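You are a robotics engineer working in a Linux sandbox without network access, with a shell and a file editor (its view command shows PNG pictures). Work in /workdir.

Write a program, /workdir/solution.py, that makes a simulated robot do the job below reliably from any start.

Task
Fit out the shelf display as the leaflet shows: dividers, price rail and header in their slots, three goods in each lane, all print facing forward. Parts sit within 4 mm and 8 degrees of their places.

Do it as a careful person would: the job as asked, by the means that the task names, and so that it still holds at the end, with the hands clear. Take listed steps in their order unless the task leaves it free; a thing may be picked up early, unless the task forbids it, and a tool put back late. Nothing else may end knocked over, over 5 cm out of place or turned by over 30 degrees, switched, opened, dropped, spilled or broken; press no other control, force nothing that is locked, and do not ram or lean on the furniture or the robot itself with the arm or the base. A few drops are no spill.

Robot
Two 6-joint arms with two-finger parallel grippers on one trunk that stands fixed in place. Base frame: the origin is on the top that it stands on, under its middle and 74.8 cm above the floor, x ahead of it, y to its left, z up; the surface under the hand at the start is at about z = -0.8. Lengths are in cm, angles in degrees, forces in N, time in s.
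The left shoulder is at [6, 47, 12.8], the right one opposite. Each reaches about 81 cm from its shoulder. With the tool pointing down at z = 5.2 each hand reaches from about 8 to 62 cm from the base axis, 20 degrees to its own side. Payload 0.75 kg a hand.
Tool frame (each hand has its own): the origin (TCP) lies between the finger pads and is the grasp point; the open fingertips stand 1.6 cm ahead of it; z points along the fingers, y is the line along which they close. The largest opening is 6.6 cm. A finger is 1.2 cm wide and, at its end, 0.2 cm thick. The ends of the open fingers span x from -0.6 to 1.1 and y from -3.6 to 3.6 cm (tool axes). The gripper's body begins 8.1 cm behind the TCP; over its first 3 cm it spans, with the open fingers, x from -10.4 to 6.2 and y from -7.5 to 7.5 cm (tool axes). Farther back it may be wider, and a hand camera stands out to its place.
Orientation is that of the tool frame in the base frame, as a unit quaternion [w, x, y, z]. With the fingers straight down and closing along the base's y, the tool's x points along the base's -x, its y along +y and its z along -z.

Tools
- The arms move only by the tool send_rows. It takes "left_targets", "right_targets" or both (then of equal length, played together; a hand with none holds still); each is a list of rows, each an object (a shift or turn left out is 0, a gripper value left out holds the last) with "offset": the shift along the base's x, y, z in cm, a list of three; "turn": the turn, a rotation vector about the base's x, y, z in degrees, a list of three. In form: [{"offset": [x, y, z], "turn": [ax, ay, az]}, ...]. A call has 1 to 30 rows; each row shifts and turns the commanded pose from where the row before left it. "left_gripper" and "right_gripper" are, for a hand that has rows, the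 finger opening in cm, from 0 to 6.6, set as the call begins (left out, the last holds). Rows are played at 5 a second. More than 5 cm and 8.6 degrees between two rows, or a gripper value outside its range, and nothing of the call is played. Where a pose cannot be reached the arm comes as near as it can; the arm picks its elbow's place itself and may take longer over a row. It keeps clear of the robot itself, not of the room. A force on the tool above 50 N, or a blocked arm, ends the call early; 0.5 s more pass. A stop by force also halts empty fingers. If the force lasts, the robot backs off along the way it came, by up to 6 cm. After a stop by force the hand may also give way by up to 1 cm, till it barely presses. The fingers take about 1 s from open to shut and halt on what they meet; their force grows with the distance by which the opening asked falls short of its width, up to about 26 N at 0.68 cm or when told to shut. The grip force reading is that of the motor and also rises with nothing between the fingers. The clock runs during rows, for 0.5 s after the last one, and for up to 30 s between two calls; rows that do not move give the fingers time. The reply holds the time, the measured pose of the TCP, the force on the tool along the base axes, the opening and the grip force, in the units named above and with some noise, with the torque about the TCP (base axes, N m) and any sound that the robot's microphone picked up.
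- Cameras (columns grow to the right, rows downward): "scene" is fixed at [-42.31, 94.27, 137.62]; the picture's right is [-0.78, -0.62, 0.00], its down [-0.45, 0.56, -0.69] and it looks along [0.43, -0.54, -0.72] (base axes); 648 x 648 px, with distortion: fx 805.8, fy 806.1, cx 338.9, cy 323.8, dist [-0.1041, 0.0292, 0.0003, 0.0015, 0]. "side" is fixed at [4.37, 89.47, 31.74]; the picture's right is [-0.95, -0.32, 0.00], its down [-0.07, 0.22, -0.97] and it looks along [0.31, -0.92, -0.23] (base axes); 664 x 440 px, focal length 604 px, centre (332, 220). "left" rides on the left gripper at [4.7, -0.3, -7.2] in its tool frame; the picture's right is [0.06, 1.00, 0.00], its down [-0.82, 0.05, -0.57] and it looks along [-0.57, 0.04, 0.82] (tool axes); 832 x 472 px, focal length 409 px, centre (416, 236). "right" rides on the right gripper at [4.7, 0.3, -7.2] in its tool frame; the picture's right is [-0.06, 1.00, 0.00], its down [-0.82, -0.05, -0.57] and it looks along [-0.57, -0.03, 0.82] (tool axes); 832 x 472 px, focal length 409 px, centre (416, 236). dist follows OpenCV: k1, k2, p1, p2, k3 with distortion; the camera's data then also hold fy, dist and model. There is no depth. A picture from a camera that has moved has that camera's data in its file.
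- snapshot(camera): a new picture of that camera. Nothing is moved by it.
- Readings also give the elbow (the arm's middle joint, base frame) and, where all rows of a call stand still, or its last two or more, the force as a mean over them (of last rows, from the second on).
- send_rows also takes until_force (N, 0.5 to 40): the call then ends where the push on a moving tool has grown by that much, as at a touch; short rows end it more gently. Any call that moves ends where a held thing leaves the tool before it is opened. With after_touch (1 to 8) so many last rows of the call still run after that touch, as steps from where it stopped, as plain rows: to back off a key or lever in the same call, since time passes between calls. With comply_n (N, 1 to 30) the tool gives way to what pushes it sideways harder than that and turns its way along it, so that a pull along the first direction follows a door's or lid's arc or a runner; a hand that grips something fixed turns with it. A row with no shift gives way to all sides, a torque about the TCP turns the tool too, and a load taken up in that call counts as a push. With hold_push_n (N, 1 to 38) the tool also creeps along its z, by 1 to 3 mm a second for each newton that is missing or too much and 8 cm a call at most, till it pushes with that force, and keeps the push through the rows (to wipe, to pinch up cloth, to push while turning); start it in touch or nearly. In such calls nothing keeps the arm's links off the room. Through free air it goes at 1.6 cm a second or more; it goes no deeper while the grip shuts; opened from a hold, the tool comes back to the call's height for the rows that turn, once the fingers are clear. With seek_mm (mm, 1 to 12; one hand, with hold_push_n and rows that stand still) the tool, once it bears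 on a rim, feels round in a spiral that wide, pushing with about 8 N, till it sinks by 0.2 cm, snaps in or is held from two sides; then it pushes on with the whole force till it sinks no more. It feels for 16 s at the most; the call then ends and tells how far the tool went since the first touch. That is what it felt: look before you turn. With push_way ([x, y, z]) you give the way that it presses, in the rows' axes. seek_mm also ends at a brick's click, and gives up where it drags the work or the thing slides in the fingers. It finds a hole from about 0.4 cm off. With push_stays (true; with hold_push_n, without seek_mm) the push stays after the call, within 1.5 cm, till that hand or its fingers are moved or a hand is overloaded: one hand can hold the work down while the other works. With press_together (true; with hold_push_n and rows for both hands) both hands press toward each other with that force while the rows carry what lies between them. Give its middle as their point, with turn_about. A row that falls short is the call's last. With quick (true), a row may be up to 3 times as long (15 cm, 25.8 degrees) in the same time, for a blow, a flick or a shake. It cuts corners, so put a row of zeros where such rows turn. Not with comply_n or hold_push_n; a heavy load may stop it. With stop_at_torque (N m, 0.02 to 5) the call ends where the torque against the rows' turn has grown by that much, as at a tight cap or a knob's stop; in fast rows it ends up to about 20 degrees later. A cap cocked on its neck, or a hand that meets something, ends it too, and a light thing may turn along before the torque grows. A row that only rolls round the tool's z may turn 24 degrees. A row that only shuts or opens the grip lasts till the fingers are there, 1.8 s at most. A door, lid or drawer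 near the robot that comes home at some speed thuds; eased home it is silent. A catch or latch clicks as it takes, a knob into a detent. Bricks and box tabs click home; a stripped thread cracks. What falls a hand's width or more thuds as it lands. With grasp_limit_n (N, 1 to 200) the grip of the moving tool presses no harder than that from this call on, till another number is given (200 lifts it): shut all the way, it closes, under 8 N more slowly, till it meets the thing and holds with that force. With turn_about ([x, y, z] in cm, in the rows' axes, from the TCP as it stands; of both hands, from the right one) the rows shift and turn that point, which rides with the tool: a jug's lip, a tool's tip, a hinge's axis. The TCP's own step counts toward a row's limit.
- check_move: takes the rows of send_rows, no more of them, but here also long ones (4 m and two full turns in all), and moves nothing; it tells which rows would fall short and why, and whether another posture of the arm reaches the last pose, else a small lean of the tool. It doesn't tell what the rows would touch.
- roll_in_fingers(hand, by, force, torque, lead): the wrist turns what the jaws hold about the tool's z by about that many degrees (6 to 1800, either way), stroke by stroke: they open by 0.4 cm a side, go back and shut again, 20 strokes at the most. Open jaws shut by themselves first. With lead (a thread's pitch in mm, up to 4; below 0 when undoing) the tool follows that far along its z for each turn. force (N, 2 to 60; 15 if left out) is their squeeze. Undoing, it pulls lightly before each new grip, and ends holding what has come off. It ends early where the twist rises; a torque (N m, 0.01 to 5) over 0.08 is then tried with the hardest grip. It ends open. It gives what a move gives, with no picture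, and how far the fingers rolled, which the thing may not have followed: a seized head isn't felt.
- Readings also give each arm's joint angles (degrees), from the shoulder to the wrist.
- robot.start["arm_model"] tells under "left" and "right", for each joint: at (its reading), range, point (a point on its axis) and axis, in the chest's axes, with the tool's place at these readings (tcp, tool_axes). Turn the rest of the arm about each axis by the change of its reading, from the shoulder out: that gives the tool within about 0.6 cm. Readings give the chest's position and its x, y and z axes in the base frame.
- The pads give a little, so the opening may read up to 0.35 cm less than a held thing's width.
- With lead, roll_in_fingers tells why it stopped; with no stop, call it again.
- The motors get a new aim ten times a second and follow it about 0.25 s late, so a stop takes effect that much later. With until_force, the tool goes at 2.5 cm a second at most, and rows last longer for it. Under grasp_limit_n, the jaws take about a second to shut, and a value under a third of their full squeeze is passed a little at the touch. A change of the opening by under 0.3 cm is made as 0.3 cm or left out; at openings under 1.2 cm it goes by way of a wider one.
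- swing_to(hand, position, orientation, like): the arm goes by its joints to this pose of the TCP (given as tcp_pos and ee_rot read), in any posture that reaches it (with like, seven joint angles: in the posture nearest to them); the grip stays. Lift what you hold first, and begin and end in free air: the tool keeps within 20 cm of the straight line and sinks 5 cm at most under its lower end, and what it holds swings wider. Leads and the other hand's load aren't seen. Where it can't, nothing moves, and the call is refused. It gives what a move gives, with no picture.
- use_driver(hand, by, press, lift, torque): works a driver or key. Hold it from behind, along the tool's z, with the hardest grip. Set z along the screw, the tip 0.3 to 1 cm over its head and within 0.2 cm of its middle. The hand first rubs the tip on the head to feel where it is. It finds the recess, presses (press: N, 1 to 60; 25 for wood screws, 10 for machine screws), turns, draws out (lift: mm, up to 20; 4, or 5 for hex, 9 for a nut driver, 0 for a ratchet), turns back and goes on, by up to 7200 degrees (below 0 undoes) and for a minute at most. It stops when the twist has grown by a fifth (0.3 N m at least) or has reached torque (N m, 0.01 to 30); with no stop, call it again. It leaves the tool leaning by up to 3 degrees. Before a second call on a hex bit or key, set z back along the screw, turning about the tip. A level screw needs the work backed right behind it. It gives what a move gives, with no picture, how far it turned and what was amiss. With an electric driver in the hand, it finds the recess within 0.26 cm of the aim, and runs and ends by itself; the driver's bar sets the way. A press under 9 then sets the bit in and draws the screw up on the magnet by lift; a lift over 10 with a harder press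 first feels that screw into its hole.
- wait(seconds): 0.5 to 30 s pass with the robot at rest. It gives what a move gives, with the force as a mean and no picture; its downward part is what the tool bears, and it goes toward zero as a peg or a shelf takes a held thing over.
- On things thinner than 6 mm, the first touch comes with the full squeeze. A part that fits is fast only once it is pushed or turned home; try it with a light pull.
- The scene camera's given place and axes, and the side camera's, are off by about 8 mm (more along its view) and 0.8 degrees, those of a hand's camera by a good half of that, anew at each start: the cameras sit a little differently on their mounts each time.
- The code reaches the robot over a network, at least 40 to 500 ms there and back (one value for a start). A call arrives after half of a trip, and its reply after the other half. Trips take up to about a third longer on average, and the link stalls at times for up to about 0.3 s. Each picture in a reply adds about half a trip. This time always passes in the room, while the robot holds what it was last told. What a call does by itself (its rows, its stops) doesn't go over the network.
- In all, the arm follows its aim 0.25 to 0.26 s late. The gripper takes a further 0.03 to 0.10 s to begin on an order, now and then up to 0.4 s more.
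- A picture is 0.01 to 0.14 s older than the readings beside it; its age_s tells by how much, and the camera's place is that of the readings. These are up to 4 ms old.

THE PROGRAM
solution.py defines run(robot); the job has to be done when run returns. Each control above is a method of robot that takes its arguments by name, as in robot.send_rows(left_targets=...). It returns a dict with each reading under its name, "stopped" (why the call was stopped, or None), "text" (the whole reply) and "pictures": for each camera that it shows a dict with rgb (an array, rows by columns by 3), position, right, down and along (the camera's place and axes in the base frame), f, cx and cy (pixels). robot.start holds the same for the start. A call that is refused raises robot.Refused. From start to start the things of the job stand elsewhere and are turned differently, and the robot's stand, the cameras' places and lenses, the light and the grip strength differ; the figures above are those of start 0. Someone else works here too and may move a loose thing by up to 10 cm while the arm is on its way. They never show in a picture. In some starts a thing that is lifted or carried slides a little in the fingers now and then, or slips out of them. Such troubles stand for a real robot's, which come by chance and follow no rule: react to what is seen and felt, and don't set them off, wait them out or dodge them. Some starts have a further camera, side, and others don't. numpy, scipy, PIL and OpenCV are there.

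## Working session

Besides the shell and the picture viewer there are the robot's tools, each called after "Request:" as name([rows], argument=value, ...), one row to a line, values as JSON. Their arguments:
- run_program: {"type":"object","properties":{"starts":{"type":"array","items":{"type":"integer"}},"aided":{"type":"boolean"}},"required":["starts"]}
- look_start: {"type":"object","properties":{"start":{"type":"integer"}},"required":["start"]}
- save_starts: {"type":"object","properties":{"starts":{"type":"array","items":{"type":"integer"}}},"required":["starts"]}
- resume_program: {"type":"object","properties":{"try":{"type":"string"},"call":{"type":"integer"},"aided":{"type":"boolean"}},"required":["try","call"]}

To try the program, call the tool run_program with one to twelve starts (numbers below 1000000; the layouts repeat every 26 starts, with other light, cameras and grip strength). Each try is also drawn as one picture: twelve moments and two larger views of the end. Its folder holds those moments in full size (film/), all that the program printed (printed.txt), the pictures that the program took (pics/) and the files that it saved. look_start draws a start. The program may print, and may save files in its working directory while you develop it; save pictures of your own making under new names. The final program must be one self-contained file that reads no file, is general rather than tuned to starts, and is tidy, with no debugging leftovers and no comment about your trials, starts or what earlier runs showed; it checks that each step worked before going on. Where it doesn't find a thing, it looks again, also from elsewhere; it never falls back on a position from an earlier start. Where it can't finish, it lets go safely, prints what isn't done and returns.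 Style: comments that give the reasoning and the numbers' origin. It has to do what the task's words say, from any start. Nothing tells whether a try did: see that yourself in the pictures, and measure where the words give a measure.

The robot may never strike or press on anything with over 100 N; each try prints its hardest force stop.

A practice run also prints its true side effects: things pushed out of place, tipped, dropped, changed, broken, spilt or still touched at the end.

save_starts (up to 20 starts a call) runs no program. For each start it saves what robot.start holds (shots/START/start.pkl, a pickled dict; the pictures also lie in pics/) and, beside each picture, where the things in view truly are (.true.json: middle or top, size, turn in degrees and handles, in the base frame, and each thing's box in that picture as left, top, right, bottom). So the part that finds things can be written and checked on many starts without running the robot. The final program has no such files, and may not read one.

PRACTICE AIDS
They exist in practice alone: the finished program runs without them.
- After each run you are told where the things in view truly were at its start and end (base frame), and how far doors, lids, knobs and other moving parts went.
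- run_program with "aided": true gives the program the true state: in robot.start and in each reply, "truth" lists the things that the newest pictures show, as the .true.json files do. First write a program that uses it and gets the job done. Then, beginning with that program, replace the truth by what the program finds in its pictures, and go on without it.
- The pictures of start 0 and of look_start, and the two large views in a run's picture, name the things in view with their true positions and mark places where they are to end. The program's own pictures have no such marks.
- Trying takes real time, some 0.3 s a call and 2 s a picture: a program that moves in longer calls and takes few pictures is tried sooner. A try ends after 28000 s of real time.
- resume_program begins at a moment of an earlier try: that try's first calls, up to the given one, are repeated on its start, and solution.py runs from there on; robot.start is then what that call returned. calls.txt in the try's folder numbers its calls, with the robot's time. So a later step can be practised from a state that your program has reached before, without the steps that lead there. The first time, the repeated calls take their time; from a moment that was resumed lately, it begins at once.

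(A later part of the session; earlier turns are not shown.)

View /workdir/view/sheet0.png

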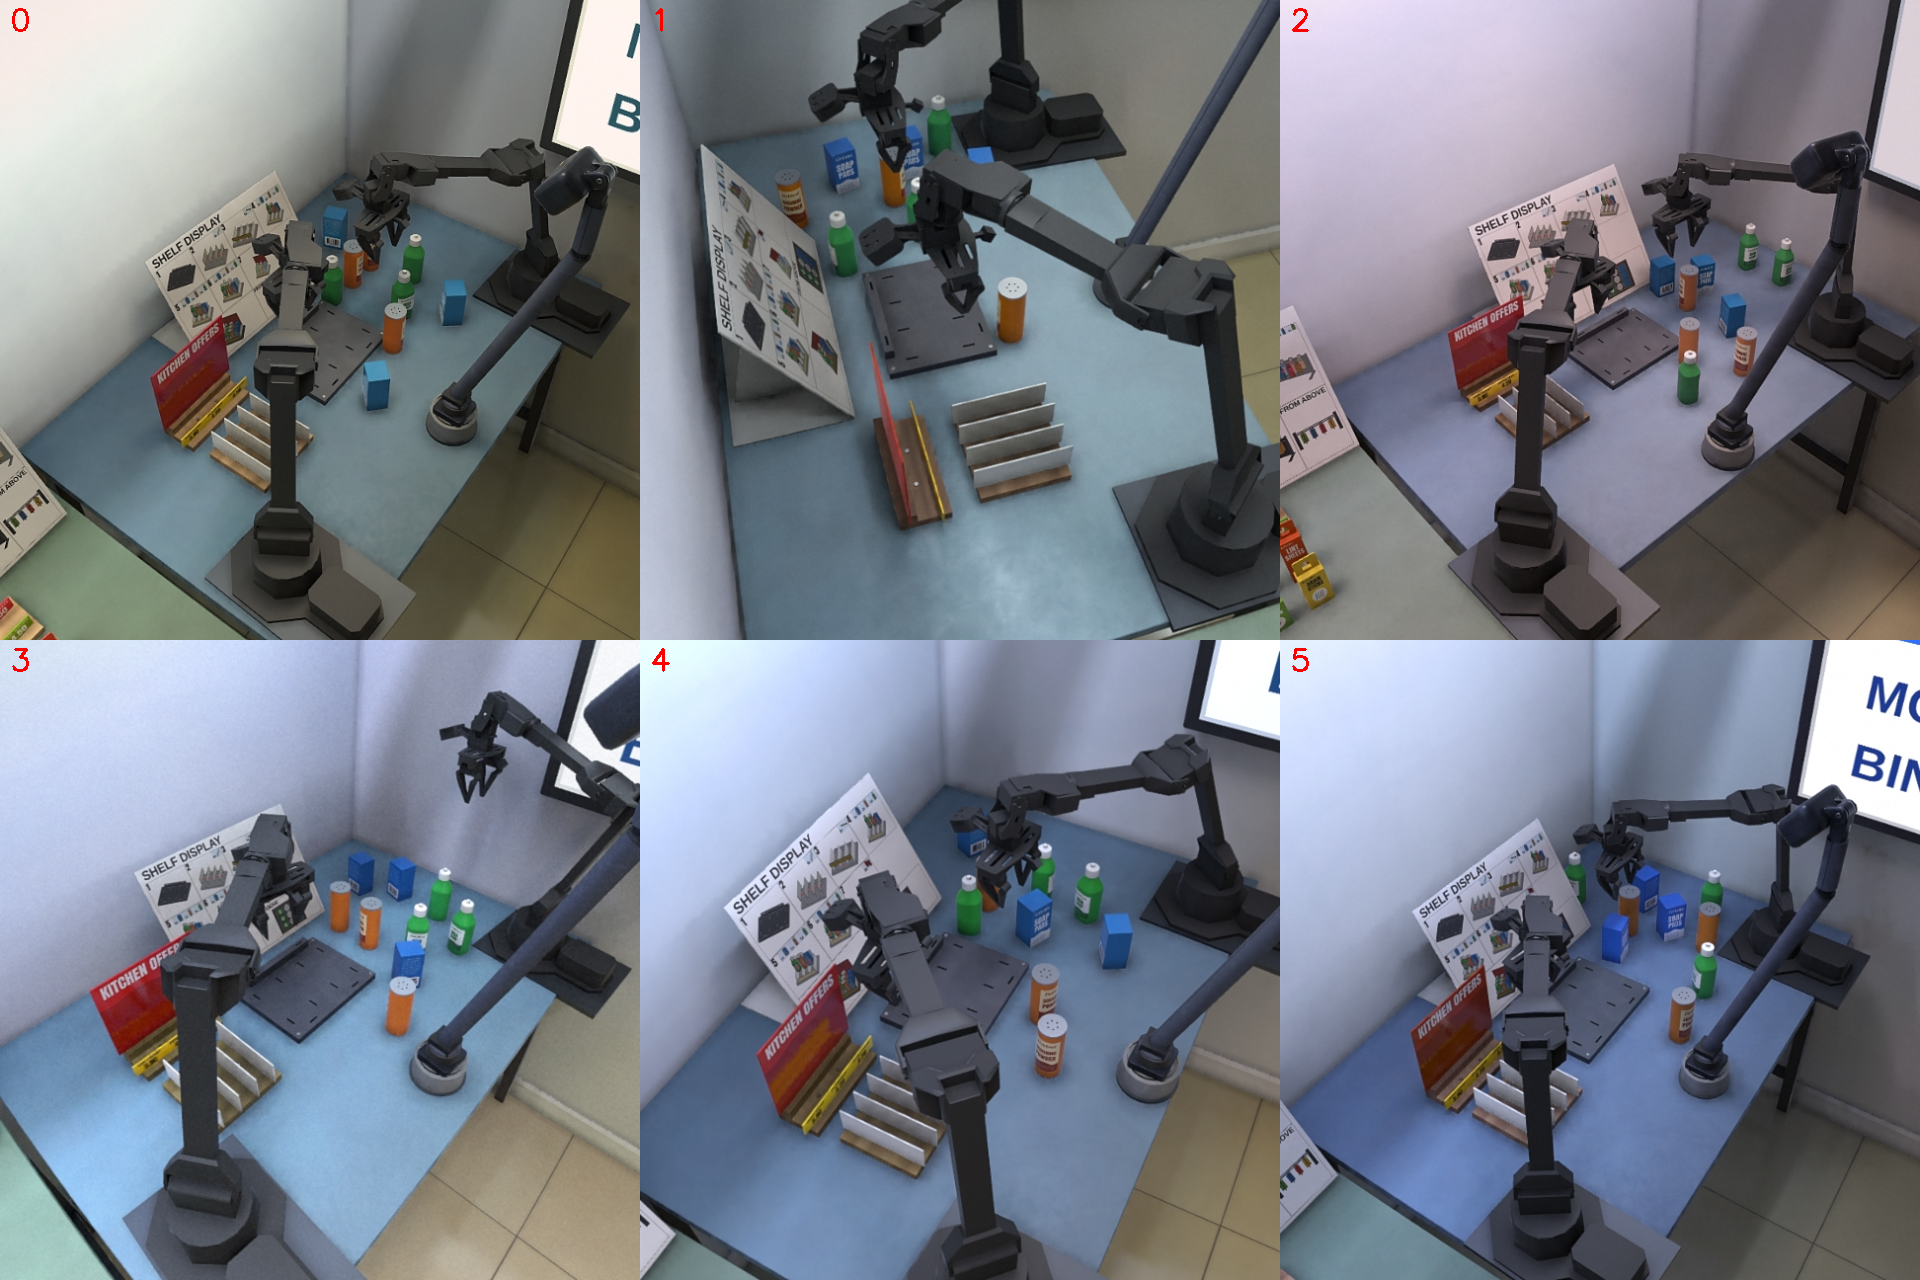

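View /workdir/view/sheet1.png

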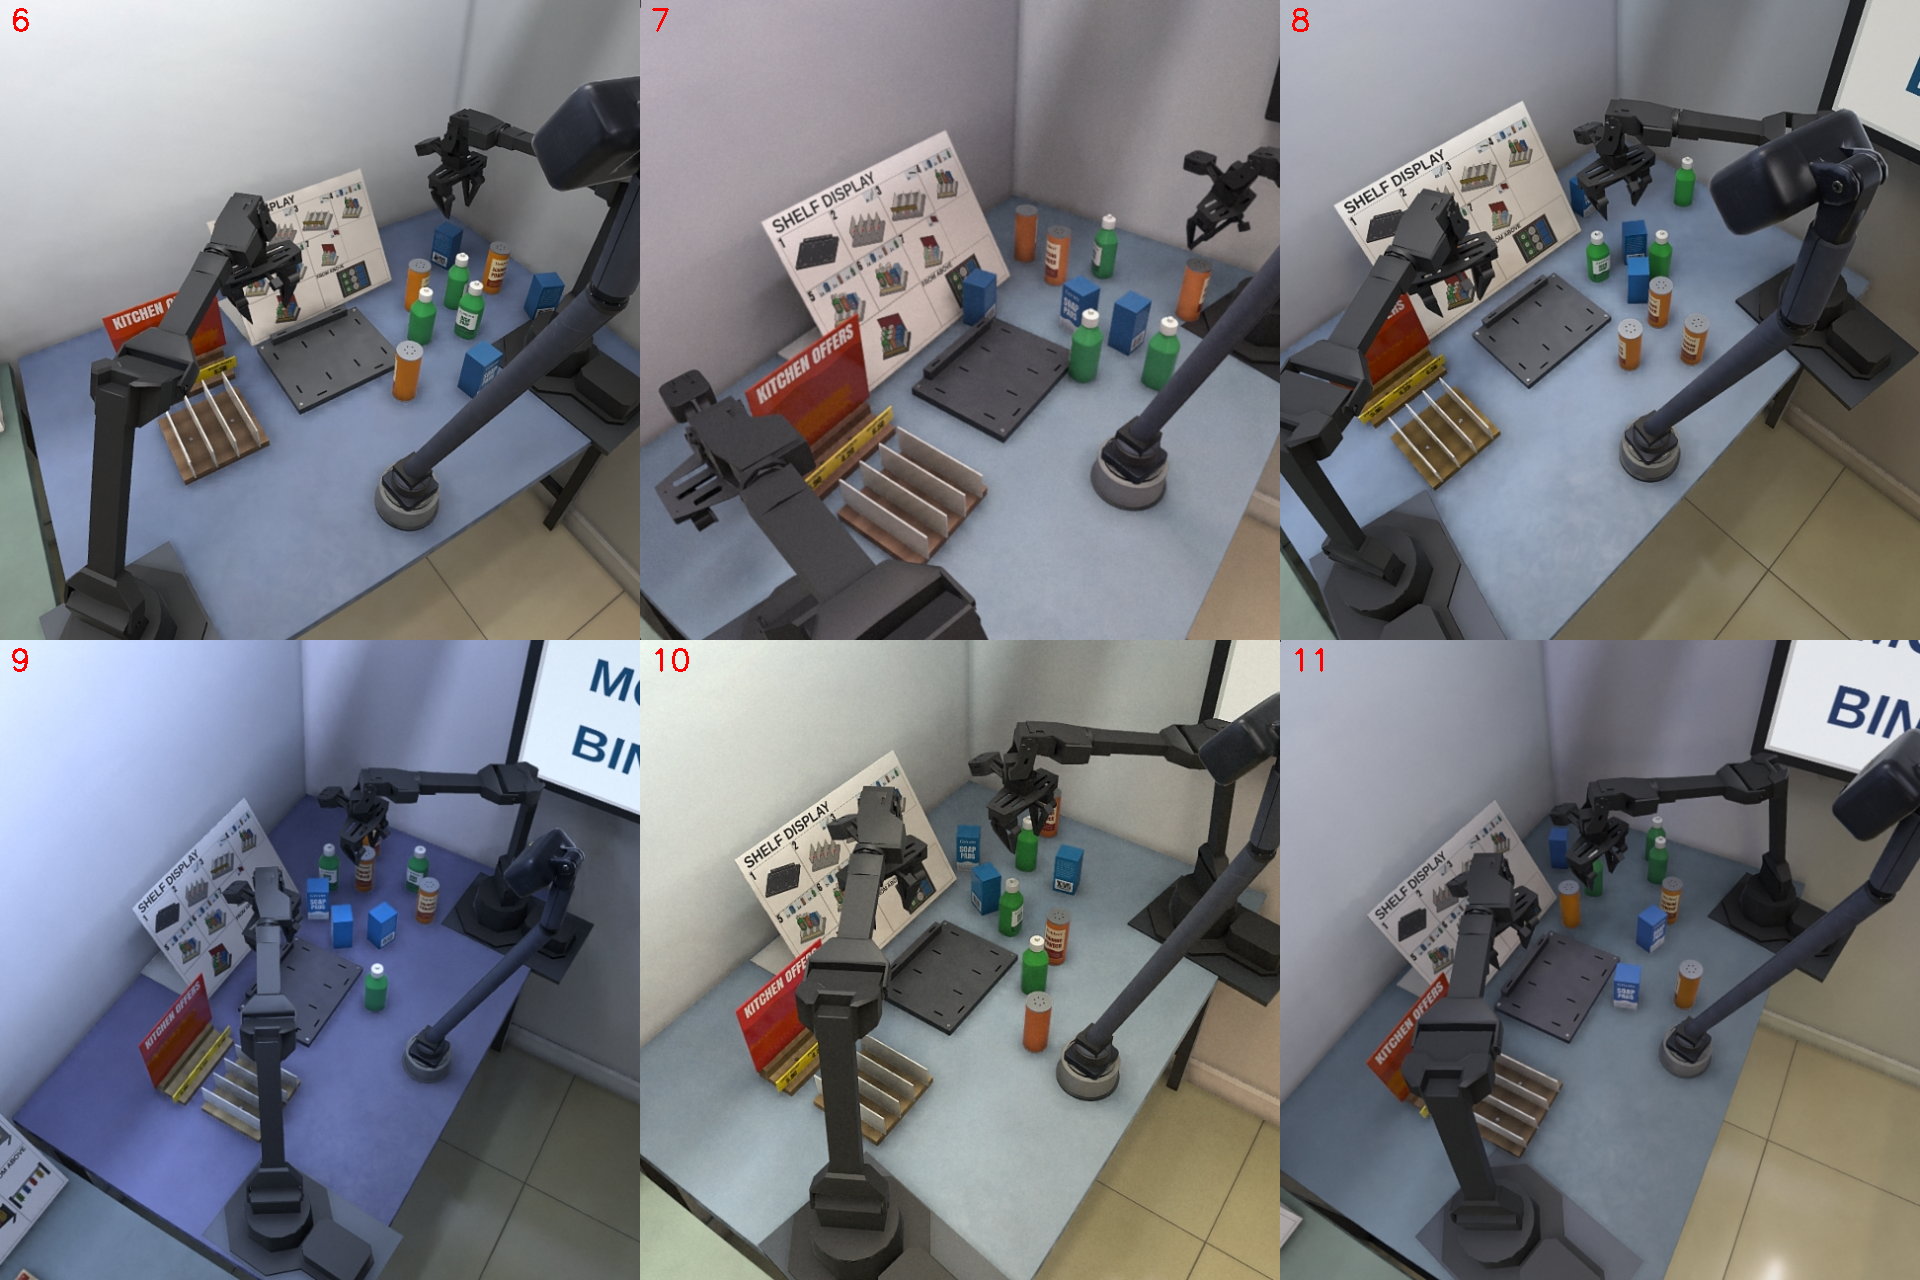

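```bash
cd /workdir; cat > dev/truths.py <<'E'
import pickle,glob,os,json,numpy as np
ids=sorted(int(os.path.basename(p)) for p in glob.glob('shots/*') if os.path.exists(p+'/start.pkl'))
for i in ids:
    T={}
    for f in glob.glob(f'shots/{i}/pics/*.true.json'):
        for t in json.load(open(f))['things']:
            T[(t['name'],tuple(t['centre']))]=t
    s=f'{i}: '
    by={}
    for (n,c),t in T.items(): by.setdefault(n,[]).append(t)
    for n in ['shelf divider','price rail','header board','leaflet']:
        if n in by:
            t=by[n]; t=sorted(t,key=lambda a:a['centre'][1])
            s+=f" {n[:7]} {t[0]['centre']}{'..'+str(t[-1]['centre'][:2]) if len(t)>1 else ''} {t[0]['size']} y{t[0]['yaw']:.0f};"
    print(s)
    s='     '
    for n in ['dish soap bottle','scouring powder can','soap pad box']:
        t=by.get(n,[])
        s+=f" {n[-3:]} {t[0]['size']} z{t[0]['foot_top_z'][0]} "+' '.join(f"({a['centre'][0]:.0f},{a['centre'][1]:.0f},{a['yaw']:.0f})" for a in t)
    print(s, set(by)-{'shelf divider','price rail','header board','leaflet','dish soap bottle','scouring powder can','soap pad box'} or '')
E
python3 dev/truths.py
```

```text
0:  shelf d [27.9, 23.4, 2.8]..[27.4, 35.6] [15.6, 0.3, 6.2] y2; price r [40.2, 30.0, 1.7] [20.7, 0.3, 4.0] y-88; header  [45.1, 30.2, 10.0] [20.7, 0.3, 20.3] y-88; leaflet [59.5, 1.6, 12.2] [41.2, 18.9, 26.0] y-90;
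      tle [5.1, 4.7, 14.4] z-0.8 (27,-20,-115) (32,-32,24) (43,-14,9) can [4.9, 4.9, 12.2] z-0.8 (43,-22,-60) (43,-30,-99) (23,-10,-38) box [5.3, 4.7, 10.1] z-0.8 (17,-27,131) (17,5,-42) (56,-31,20) 
1:  shelf d [29.0, 20.0, 2.8]..[28.9, 31.4] [14.6, 0.3, 5.8] y1; price r [41.7, 25.9, 1.8] [19.4, 0.3, 3.7] y-89; header  [46.2, 26.0, 9.5] [19.4, 0.3, 19.0] y-89; leaflet [60.0, -5.8, 12.4] [40.9, 18.8, 25.8] y-89;
      tle [4.8, 4.4, 13.5] z-0.6 (31,-23,-157) (22,-47,-27) (46,-18,92) can [4.6, 4.6, 11.4] z-0.6 (22,4,48) (34,-34,-90) (53,-33,176) box [4.9, 4.4, 9.5] z-0.6 (29,-42,-173) (17,-31,-97) (43,-42,-166) 
2:  shelf d [33.3, 16.2, 2.7]..[33.5, 27.6] [14.6, 0.3, 5.8] y-1; price r [46.1, 21.6, 1.7] [19.3, 0.3, 3.7] y-91; header  [50.6, 21.6, 9.4] [19.3, 0.3, 18.9] y-91; leaflet [63.3, -10.7, 13.5] [44.9, 20.6, 28.3] y-91;
      tle [4.7, 4.4, 13.4] z-0.7 (16,-6,-24) (40,-55,-110) (29,-56,-100) can [4.5, 4.5, 11.4] z-0.7 (39,-30,133) (14,-21,179) (25,-15,71) box [4.9, 4.4, 9.5] z-0.7 (25,-31,-27) (48,-31,77) (41,-38,-112) 
3:  shelf d [26.9, 25.2, 3.5]..[25.9, 37.6] [16.0, 0.3, 6.3] y5; price r [38.9, 32.5, 2.3] [21.2, 0.3, 4.0] y-85; header  [43.8, 32.9, 10.8] [21.2, 0.3, 20.7] y-85; leaflet [59.5, 2.1, 12.9] [41.5, 19.0, 26.2] y-85;
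      tle [5.2, 4.8, 14.7] z-0.2 (30,-40,22) (19,-33,168) (25,-24,-139) can [5.0, 5.0, 12.4] z-0.2 (13,-3,63) (35,-18,138) (45,-18,58) box [5.4, 4.8, 10.4] z-0.2 (43,-40,-13) (20,-14,56) (53,-34,-7) 
4:  shelf d [32.1, 23.3, 3.0]..[31.4, 35.5] [15.6, 0.3, 6.2] y3; price r [44.3, 30.1, 1.9] [20.7, 0.3, 4.0] y-87; header  [49.1, 30.4, 10.1] [20.7, 0.3, 20.3] y-87; leaflet [64.3, 2.1, 13.1] [43.5, 19.9, 27.5] y-87;
      tle [5.1, 4.7, 14.4] z-0.6 (38,-32,-73) (27,-31,154) (46,-16,22) can [4.9, 4.9, 12.2] z-0.6 (16,7,-178) (22,-3,-108) (46,-24,46) box [5.3, 4.7, 10.1] z-0.6 (17,-23,-56) (34,-20,-111) (59,-38,65) 
5:  shelf d [26.7, 20.4, 3.5]..[26.2, 33.3] [16.6, 0.3, 6.6] y2; price r [38.9, 27.3, 2.4] [22.0, 0.3, 4.2] y-88; header  [44.0, 27.5, 11.1] [22.0, 0.3, 21.5] y-88; leaflet [58.1, -5.1, 13.5] [43.5, 20.0, 27.5] y-89;
      tle [5.4, 5.0, 15.3] z-0.3 (58,-34,180) (13,-23,136) (25,-48,8) can [5.2, 5.2, 12.9] z-0.3 (10,-8,-97) (20,-37,-11) (40,-31,77) box [5.6, 5.0, 10.8] z-0.3 (38,-22,-77) (31,-37,-124) (42,-42,77) 
6:  shelf d [30.9, 14.6, 3.2]..[32.0, 27.0] [16.0, 0.3, 6.3] y-5; price r [43.9, 19.8, 2.1] [21.2, 0.3, 4.0] y-95; header  [48.9, 19.4, 10.6] [21.2, 0.3, 20.7] y-95; leaflet [55.9, -16.4, 12.0] [39.4, 18.1, 24.9] y-90;
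      tle [5.2, 4.8, 14.7] z-0.4 (32,-43,-51) (23,-38,-161) (28,-28,81) can [5.0, 5.0, 12.4] z-0.4 (18,-15,107) (30,-54,-112) (36,-34,-54) box [5.4, 4.8, 10.4] z-0.4 (11,-28,-88) (17,-56,62) (45,-52,11) 
7:  shelf d [17.8, 20.9, 3.3]..[15.0, 32.3] [15.1, 0.3, 6.0] y14; price r [28.7, 29.7, 2.3] [20.0, 0.3, 3.8] y-76; header  [33.2, 30.9, 10.3] [20.0, 0.3, 19.6] y-76;
      tle [4.9, 4.5, 13.9] z-0.1 (20,-12,95) (10,-20,14) (39,-39,148) can [4.7, 4.7, 11.8] z-0.1 (54,-30,-6) (43,-29,169) (18,-40,-47) box [5.1, 4.5, 9.8] z-0.1 (29,-21,177) (43,-8,112) (20,-24,96) {'red price ticket'}
8:  shelf d [25.2, 23.2, 2.5]..[23.0, 34.4] [14.6, 0.3, 5.8] y11; price r [36.6, 31.2, 1.4] [19.4, 0.3, 3.7] y-79; header  [41.1, 32.1, 9.2] [19.4, 0.3, 19.0] y-79; leaflet [60.1, 3.2, 13.4] [45.2, 20.7, 28.6] y-79;
      tle [4.7, 4.4, 13.5] z-0.9 (40,-17,-95) (48,-48,52) (33,-28,25) can [4.6, 4.6, 11.4] z-0.9 (12,-20,-175) (23,-20,168) (18,-9,151) box [4.9, 4.4, 9.5] z-0.9 (60,-26,-79) (31,-20,-35) (40,-26,63) 
9:  shelf d [27.0, 22.4, 3.5]..[26.4, 34.6] [15.6, 0.3, 6.2] y3; price r [39.2, 29.2, 2.4] [20.7, 0.3, 4.0] y-87; header  [44.1, 29.5, 10.6] [20.7, 0.3, 20.3] y-87; leaflet [60.5, -3.8, 12.9] [41.1, 18.9, 26.0] y-88;
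      tle [5.1, 4.7, 14.4] z-0.1 (28,-44,-178) (47,-32,-159) (18,-7,32) can [4.9, 4.9, 12.2] z-0.1 (21,-36,-148) (40,-36,-163) (45,-48,-103) box [5.3, 4.7, 10.2] z-0.1 (27,-24,74) (34,-18,130) (44,-22,-145) 
10:  shelf d [25.0, 22.2, 3.0]..[23.3, 33.5] [14.7, 0.3, 5.8] y9; price r [36.8, 29.7, 2.0] [19.4, 0.3, 3.7] y-81; header  [41.3, 30.4, 9.7] [19.4, 0.3, 19.0] y-81; leaflet [59.2, 0.8, 13.4] [43.5, 20.0, 27.5] y-81;
      tle [4.8, 4.4, 13.5] z-0.4 (45,-36,26) (20,-9,48) (34,-18,-81) can [4.6, 4.6, 11.4] z-0.4 (11,1,79) (22,-18,-165) (49,-50,-166) box [4.9, 4.4, 9.5] z-0.4 (34,-37,20) (54,-28,-142) (42,-20,-20) 
11:  shelf d [22.0, 24.5, 3.4]..[19.5, 36.3] [15.5, 0.3, 6.1] y12; price r [33.1, 33.0, 2.3] [20.6, 0.3, 3.9] y-78; header  [37.8, 34.0, 10.5] [20.6, 0.3, 20.2] y-78; leaflet [56.4, 5.0, 12.8] [41.1, 18.8, 26.0] y-79;
      tle [5.0, 4.6, 14.3] z-0.2 (35,-40,18) (40,-46,-93) (45,-25,33) can [4.8, 4.8, 12.1] z-0.2 (7,-11,97) (24,-30,-159) (43,-13,38) box [5.2, 4.6, 10.1] z-0.2 (18,-3,-151) (23,-20,-97) (60,-28,124) 
13:  shelf d [27.3, 21.7, 2.6]..[26.8, 33.3] [14.9, 0.3, 5.9] y2; price r [39.7, 28.0, 1.5] [19.7, 0.3, 3.8] y-88; header  [44.4, 28.2, 9.4] [19.7, 0.3, 19.4] y-88; leaflet [58.6, -3.6, 12.6] [42.6, 19.5, 26.9] y-90;
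      tle [4.8, 4.5, 13.7] z-0.9 (22,-12,-123) (56,-32,-6) (26,-20,12) can [4.6, 4.6, 11.6] z-0.9 (30,-29,45) (6,-24,134) (45,-40,-93) box [5.0, 4.5, 9.7] z-0.9 (22,-32,-141) (22,-46,-46) (44,-48,57) 
14:  shelf d [30.9, 16.5, 2.9]..[30.7, 28.4] [15.3, 0.3, 6.1] y1; price r [43.4, 22.7, 1.8] [20.2, 0.3, 3.9] y-89; header  [48.1, 22.7, 9.9] [20.2, 0.3, 19.8] y-89; leaflet [61.9, -9.0, 13.7] [45.1, 20.7, 28.5] y-89;
      tle [5.0, 4.6, 14.1] z-0.6 (46,-30,-154) (20,-44,88) (43,-51,13) can [4.8, 4.8, 11.9] z-0.6 (5,-30,-101) (34,-34,22) (16,-18,-161) box [5.2, 4.6, 9.9] z-0.6 (24,-8,-6) (20,-30,2) (33,-46,136) 
15:  shelf d [25.8, 24.0, 2.9]..[23.8, 36.7] [16.5, 0.3, 6.5] y9; price r [37.1, 32.3, 1.7] [21.9, 0.3, 4.2] y-81; header  [42.2, 33.0, 10.5] [21.9, 0.3, 21.5] y-81; leaflet [58.3, 2.0, 12.0] [40.8, 18.7, 25.8] y-82;
      tle [5.4, 4.9, 15.2] z-0.9 (44,-17,12) (10,-32,37) (13,-6,171) can [5.1, 5.1, 12.9] z-0.9 (51,-32,166) (37,-44,-138) (36,-19,-64) box [5.6, 4.9, 10.7] z-0.9 (36,-30,-93) (58,-43,-164) (15,-17,131) 
16:  shelf d [25.1, 24.9, 2.8]..[23.1, 36.3] [14.9, 0.3, 5.9] y10; price r [36.6, 32.8, 1.7] [19.8, 0.3, 3.8] y-80; header  [41.1, 33.6, 9.6] [19.8, 0.3, 19.4] y-80; leaflet [59.8, 4.5, 13.7] [45.2, 20.7, 28.6] y-80;
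      tle [4.8, 4.5, 13.8] z-0.6 (17,3,-61) (13,-11,-2) (42,-14,94) can [4.7, 4.7, 11.6] z-0.6 (21,-40,144) (39,-36,150) (60,-26,-25) box [5.0, 4.5, 9.7] z-0.6 (31,-18,-64) (45,-21,98) (21,-7,-30) 
17:  shelf d [32.0, 12.0, 3.2]..[34.6, 23.2] [14.8, 0.3, 5.9] y-13; price r [45.7, 14.7, 2.2] [19.6, 0.3, 3.7] y-103; header  [50.2, 13.7, 10.0] [19.6, 0.3, 19.2] y-103; leaflet [57.5, -16.2, 13.0] [41.7, 19.1, 26.3] y-103;
      tle [4.8, 4.4, 13.6] z-0.2 (18,-14,96) (27,-33,-134) (-2,-18,-157) can [4.6, 4.6, 11.5] z-0.2 (18,-22,163) (12,-59,131) (-5,-28,60) box [5.0, 4.4, 9.6] z-0.2 (20,0,67) (47,-41,-75) (38,-58,85) 
18:  shelf d [28.3, 24.7, 3.3]..[26.7, 36.0] [14.7, 0.3, 5.8] y8; price r [40.0, 32.2, 2.3] [19.4, 0.3, 3.7] y-82; header  [44.6, 32.8, 10.1] [19.4, 0.3, 19.1] y-82; leaflet [60.1, -1.9, 13.9] [44.1, 20.2, 27.8] y-83;
      tle [4.8, 4.4, 13.5] z0.0 (35,-48,124) (37,-29,165) (23,5,18) can [4.6, 4.6, 11.4] z0.0 (35,-22,-167) (44,-16,-137) (25,-11,31) box [5.0, 4.4, 9.5] z0.0 (14,-4,116) (11,-15,-103) (43,-39,91) 
19:  shelf d [28.8, 21.2, 3.1]..[28.1, 33.6] [16.0, 0.3, 6.3] y3; price r [40.9, 28.1, 2.0] [21.2, 0.3, 4.1] y-87; header  [45.9, 28.4, 10.5] [21.2, 0.3, 20.8] y-87; leaflet [59.1, -3.5, 11.7] [38.9, 17.8, 24.6] y-84;
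      tle [5.2, 4.8, 14.8] z-0.5 (23,-31,-127) (22,-21,136) (17,2,-127) can [5.0, 5.0, 12.5] z-0.5 (44,-23,87) (44,-32,-131) (23,-12,117) box [5.4, 4.8, 10.4] z-0.5 (24,-42,87) (57,-31,-3) (37,-48,-18) 
20:  shelf d [25.8, 18.3, 2.7]..[26.3, 29.8] [14.7, 0.3, 5.8] y-3; price r [38.8, 23.4, 1.7] [19.4, 0.3, 3.7] y-93; header  [43.3, 23.2, 9.4] [19.4, 0.3, 19.1] y-93; leaflet [54.3, -13.2, 13.2] [44.0, 20.2, 27.8] y-91;
      tle [4.8, 4.4, 13.5] z-0.7 (47,-53,104) (15,-32,-54) (37,-33,-136) can [4.6, 4.6, 11.4] z-0.7 (16,-11,-115) (20,-24,52) (46,-43,43) box [5.0, 4.4, 9.5] z-0.7 (38,-20,-9) (30,-20,2) (27,-37,-124) 
21:  shelf d [33.9, 17.5, 3.0]..[34.9, 29.9] [16.0, 0.3, 6.3] y-5; price r [46.9, 22.7, 1.9] [21.2, 0.3, 4.1] y-95; header  [51.9, 22.3, 10.4] [21.2, 0.3, 20.8] y-95; leaflet [63.5, -2.6, 12.6] [42.0, 19.3, 26.5] y-96;
      tle [5.2, 4.8, 14.8] z-0.7 (29,-55,-174) (29,-23,-1) (46,-28,39) can [5.0, 5.0, 12.5] z-0.7 (22,5,-108) (25,-36,83) (35,-32,-80) box [5.4, 4.8, 10.4] z-0.7 (18,-16,-108) (62,-36,63) (47,-43,-77) 
22:  shelf d [34.6, 12.1, 2.9]..[35.9, 23.3] [14.4, 0.3, 5.7] y-7; price r [47.9, 16.2, 1.9] [19.0, 0.3, 3.6] y-97; header  [52.4, 15.7, 9.5] [19.0, 0.3, 18.7] y-97; leaflet [61.8, -17.7, 13.3] [43.5, 20.0, 27.5] y-97;
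      tle [4.7, 4.3, 13.3] z-0.4 (42,-46,-4) (36,-38,-147) (21,-49,172) can [4.5, 4.5, 11.2] z-0.4 (22,-17,-121) (14,-11,21) (55,-49,128) box [4.9, 4.3, 9.3] z-0.4 (27,-32,-44) (13,-31,-76) (44,-30,-24) 
23:  shelf d [31.7, 25.3, 2.4]..[31.0, 36.4] [14.2, 0.3, 5.6] y3; price r [44.1, 31.6, 1.4] [18.8, 0.3, 3.6] y-87; header  [48.6, 31.9, 8.9] [18.8, 0.3, 18.5] y-87; leaflet [62.5, -1.6, 11.9] [40.4, 18.5, 25.5] y-84;
      tle [4.6, 4.2, 13.1] z-0.9 (25,-45,-74) (10,-10,-128) (42,-36,44) can [4.4, 4.4, 11.1] z-0.9 (21,-9,115) (60,-32,157) (43,-24,121) box [4.8, 4.2, 9.2] z-0.9 (22,9,-174) (34,-15,61) (31,-34,68) 
24:  shelf d [29.0, 25.2, 3.2]..[27.5, 36.2] [14.3, 0.3, 5.6] y8; price r [40.9, 32.3, 2.2] [18.9, 0.3, 3.6] y-82; header  [45.4, 32.9, 9.7] [18.9, 0.3, 18.5] y-82; leaflet [59.6, 2.6, 12.8] [40.9, 18.7, 25.8] y-85;
      tle [4.6, 4.3, 13.1] z-0.1 (45,-25,-83) (21,-36,-133) (42,-44,1) can [4.4, 4.4, 11.1] z-0.1 (30,-41,-71) (51,-33,31) (25,-20,-41) box [4.8, 4.3, 9.3] z-0.1 (21,-10,-57) (39,-17,32) (60,-29,63) 
25:  shelf d [29.1, 18.0, 2.8]..[28.1, 29.7] [15.1, 0.3, 6.0] y5; price r [41.2, 25.0, 1.7] [20.0, 0.3, 3.8] y-85; header  [45.9, 25.4, 9.7] [20.0, 0.3, 19.6] y-85; leaflet [61.7, -7.2, 13.5] [44.8, 20.6, 28.3] y-84;
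      tle [4.9, 4.5, 13.9] z-0.7 (15,-10,23) (27,-27,-90) (46,-52,171) can [4.7, 4.7, 11.8] z-0.7 (24,-1,-20) (35,-49,-102) (25,-37,21) box [5.1, 4.5, 9.8] z-0.7 (21,-19,166) (42,-25,-151) (23,-51,50) 
```

```bash
cd /workdir; cat > dev/base0.py <<'E'
import numpy as np, os, sys, pickle
from scipy.spatial.transform import Rotation as Rot
def qR(q): return Rot.from_quat([q[1],q[2],q[3],q[0]]).as_matrix()
def Rq(R):
    q=Rot.from_matrix(R).as_quat(); return [q[3],q[0],q[1],q[2]]
DOWN=np.diag([-1.,1,-1])
def rz(a): return Rot.from_euler('z',a,degrees=True).as_matrix()
def ry(a): return Rot.from_euler('y',a,degrees=True).as_matrix()
def rx(a): return Rot.from_euler('x',a,degrees=True).as_matrix()
class B:
    def __init__(s,robot):
        s.r=robot; s.last=robot.start
        s.cmd={h:[np.array(s.last[h+'_tcp_pos'],float),qR(s.last[h+'_ee_rot'])] for h in('left','right')}
    def pose(s,h): return np.array(s.last[h+'_tcp_pos'],float),qR(s.last[h+'_ee_rot'])
    def move(s,h,p,R,step=3.,astep=7.,grip=None,**k):
        p=np.array(p,float)
        d=p-s.cmd[h][0]; rv=Rot.from_matrix(R@s.cmd[h][1].T).as_rotvec(degrees=True)
        n=int(max(1,np.ceil(np.linalg.norm(d)/step),np.ceil(np.linalg.norm(rv)/astep)))
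        rows=[{'offset':(d/n).tolist(),'turn':(rv/n).tolist()} for _ in range(n)]
        while rows:
            a={h+'_targets':rows[:30]}; rows=rows[30:]
            if grip is not None: a[h+'_gripper']=grip
            s.last=s.r.send_rows(**a,**k)
        s.cmd[h]=[p,R]
        pp,RR=s.pose(h)
        print('move',h,np.round(p,2),'err',np.round(pp-p,2),np.round(Rot.from_matrix(RR@R.T).as_rotvec(degrees=True),2),'F',s.last[h+'_force'],'t',s.last['t'],s.last['stopped'],'pics',list(s.last.get('pictures',{})))
        return s.last
E
cat dev/base0.py > solution.py; cat >> solution.py <<'E'
def run(robot):
    print(os.getcwd(), os.listdir('.'), os.path.exists('/workdir/dev/base0.py'), [a for a in dir(robot) if not a.startswith('_')])
    b=B(robot)
    r=b.move('right',[25,-30,28],DOWN); print(r['text']); print([k for k in r])
    # leaflet
    b.move('left',[40,2,24],ry(-15)@DOWN); r=robot.snapshot(camera='left'); print(r['text']); print([k for k in r])
    b.move('left',[44,-8,26],ry(-10)@DOWN); robot.snapshot(camera='left')
    b.move('left',[44,10,26],ry(-10)@DOWN); robot.snapshot(camera='left')
    b.move('left',[42,2,30],ry(-15)@DOWN); robot.snapshot(camera='left')
    b.move('left',[25,1,18],ry(15)@DOWN); robot.snapshot(camera='left')
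    b.move('left',[26,1,10],DOWN); robot.snapshot(camera='left')
    b.move('left',[26,1,20],DOWN)
    b.move('left',[20,29,20],DOWN); robot.snapshot(camera='left')
    b.move('left',[24,29,14],DOWN); robot.snapshot(camera='left')
    b.move('left',[24,29,24],DOWN)
    r=robot.check_move(left_targets=[{'offset':[60,0,0]}]); print(r)
    robot.snapshot(camera='scene')
E
```

```text
(no output)
```

Request:
run_program(starts=[0], aided=true)

```text
start 0: the program ran to its end; ended at 23 s after 21 calls; force stops 0; side effects: none; picture: runs/004_start0/film.png
truly, at the start (base frame, cm): shelf divider middle [27.4, 35.6, 2.8], turned 2.0 degrees; shelf divider middle [27.6, 31.5, 2.8], turned 2.0 degrees; shelf divider middle [27.8, 27.5, 2.8], turned 2.0 degrees; shelf divider middle [27.9, 23.4, 2.8], turned 2.0 degrees; price rail middle [40.2, 30.0, 1.7], turned -88.0 degrees; header board middle [45.1, 30.2, 10.0], turned -88.0 degrees; dish soap bottle middle [27.2, -20.2, 6.4], turned -115.0 degrees; dish soap bottle middle [32.2, -32.2, 6.4], turned 24.0 degrees; dish soap bottle middle [43.3, -13.8, 6.4], turned 9.0 degrees; scouring powder can middle [43.0, -21.8, 5.3], turned -60.0 degrees; scouring powder can middle [43.3, -29.5, 5.3], turned -99.0 degrees; scouring powder can middle [22.7, -10.4, 5.3], turned -38.0 degrees; soap pad box middle [17.2, -26.7, 4.3], turned 131.0 degrees; soap pad box middle [16.7, 4.7, 4.3], turned -42.0 degrees; soap pad box middle [55.8, -31.1, 4.3], turned 20.0 degrees; leaflet middle [59.5, 1.6, 12.2], turned -90.0 degrees
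truly, at the end (base frame, cm): shelf divider middle [27.4, 35.6, 2.8], turned 2.0 degrees; shelf divider middle [27.6, 31.5, 2.8], turned 2.0 degrees; shelf divider middle [27.8, 27.5, 2.8], turned 2.0 degrees; shelf divider middle [27.9, 23.4, 2.8], turned 2.0 degrees; price rail middle [40.2, 30.0, 1.7], turned -88.0 degrees; header board middle [45.1, 30.2, 10.0], turned -88.0 degrees; dish soap bottle middle [27.2, -20.2, 6.4], turned -115.0 degrees; dish soap bottle middle [32.2, -32.2, 6.4], turned 24.0 degrees; dish soap bottle middle [43.3, -13.8, 6.4], turned 9.0 degrees; scouring powder can middle [43.0, -21.8, 5.3], turned -60.0 degrees; scouring powder can middle [43.3, -29.5, 5.3], turned -99.0 degrees; scouring powder can middle [22.7, -10.4, 5.3], turned -38.0 degrees; soap pad box middle [17.2, -26.7, 4.3], turned 131.0 degrees; soap pad box middle [16.7, 4.7, 4.3], turned -42.0 degrees; soap pad box middle [55.8, -31.1, 4.3], turned 20.0 degrees
move left [24. 29. 24.] err [-5.08 11.26 -2.1 ] [-0.69 -2.98  0.23] F [-1.0, 0.6, -1.4] t 22.3 None pics []
{'stopped': None, 'text': 'left hand would fall short: row 1 (row 1: the arm is stretched; short by 19.4 cm and 0.0 degrees; no clear posture reaches the last pose from here)', 'left hand would fall short': 'row 1 (row 1: the arm is stretched; short by 19.4 cm and 0.0 degrees; no clear posture reaches the last pose from here)', 'truth': [{'name': 'shelf divider', 'centre': [27.4, 35.6, 2.8], 'size': [15.6, 0.3, 6.2], 'yaw': 2.0, 'tilt': 0, 'foot_top_z': [-0.3, 5.9]}, {'name': 'shelf divider', 'centre': [27.6, 31.5, 2.8], 'size': [15.6, 0.3, 6.2], 'yaw': 2.0, 'tilt': 0, 'foot_top_z': [-0.3, 5.9]}, {'name': 'shelf divider', 'centre': [27.8, 27.5, 2.8], 'size': [15.6, 0.3, 6.2], 'yaw': 2.0, 'tilt': 0, 'foot_top_z':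 [-0.3, 5.9]}, {'name': 'shelf divider', 'centre': [27.9, 23.4, 2.8], 'size': [15.6, 0.3, 6.2], 'yaw': 2.0, 'tilt': 0, 'foot_top_z': [-0.3, 5.9]}, {'name': 'price rail', 'centre': [40.2, 30.0, 1.7], 'size': [20.7, 0.3, 4.0], 'yaw': -88.0, 'tilt': 0, 'foot_top_z': [-0.3, 3.7]}, {'name': 'header board', 'centre': [45.1, 30.2, 10.0], 'size': [20.7, 0.3, 20.3], 'yaw': -88.0, 'tilt': 0, 'foot_top_z': [-0.2, 20.1]}, {'name': 'dish soap bottle', 'centre': [27.2, -20.2, 6.4], 'size': [5.1, 4.7, 14.4], 'yaw': -115.0, 'tilt': 0, 'foot_top_z': [-0.8, 13.6]}, {'name': 'dish soap bottle', 'centre': [32.2, -32.2, 6.4], 'size': [5.1, 4.7, 14.4], 'yaw': 24.0, 'tilt': 0, 'foot_top_z': [-0.8, 13.6]}, {'name': 'dish soap bottle', 'centre': [43.3, -13.8, 6.4], 'size': [5.1, 4.7, 14.4], 'yaw': 9.0, 'tilt': 0, 'foot_top_z': [-0.8, 13.6]}, {'name': 'scouring powder can', 'centre': [43.0, -21.8, 5.3], 'size': [4.9, 4.9, 12.2], 'yaw': -60.0, 'tilt': 0, 'foot_top_z': [-0.8, 11.4]}, {'name': 'scouring powder can', 'centre': [43.3, -29.5, 5.3], 'size': [4.9, 4.9, 12.2], 'yaw': -99.0, 'tilt': 0, 'foot_top_z': [-0.8, 11.4]}, {'name': 'scouring powder can', 'centre': [22.7, -10.4, 5.3], 'size': [4.9, 4.9, 12.2], 'yaw': -38.0, 'tilt': 0, 'foot_top_z': [-0.8, 11.4]}, {'name': 'soap pad box', 'centre': [17.2, -26.7, 4.3], 'size': [5.3, 4.7, 10.1], 'yaw': 131.0, 'tilt': 0, 'foot_top_z': [-0.8, 9.3]}, {'name': 'soap pad box', 'centre': [16.7, 4.7, 4.3], 'size': [5.3, 4.7, 10.1], 'yaw': -42.0, 'tilt': 0, 'foot_top_z': [-0.8, 9.3]}, {'name': 'soap pad box', 'centre': [55.8, -31.1, 4.3], 'size': [5.3, 4.7, 10.1], 'yaw': 20.0, 'tilt': 0, 'foot_top_z': [-0.8, 9.3]}], 'pictures': {}}
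```

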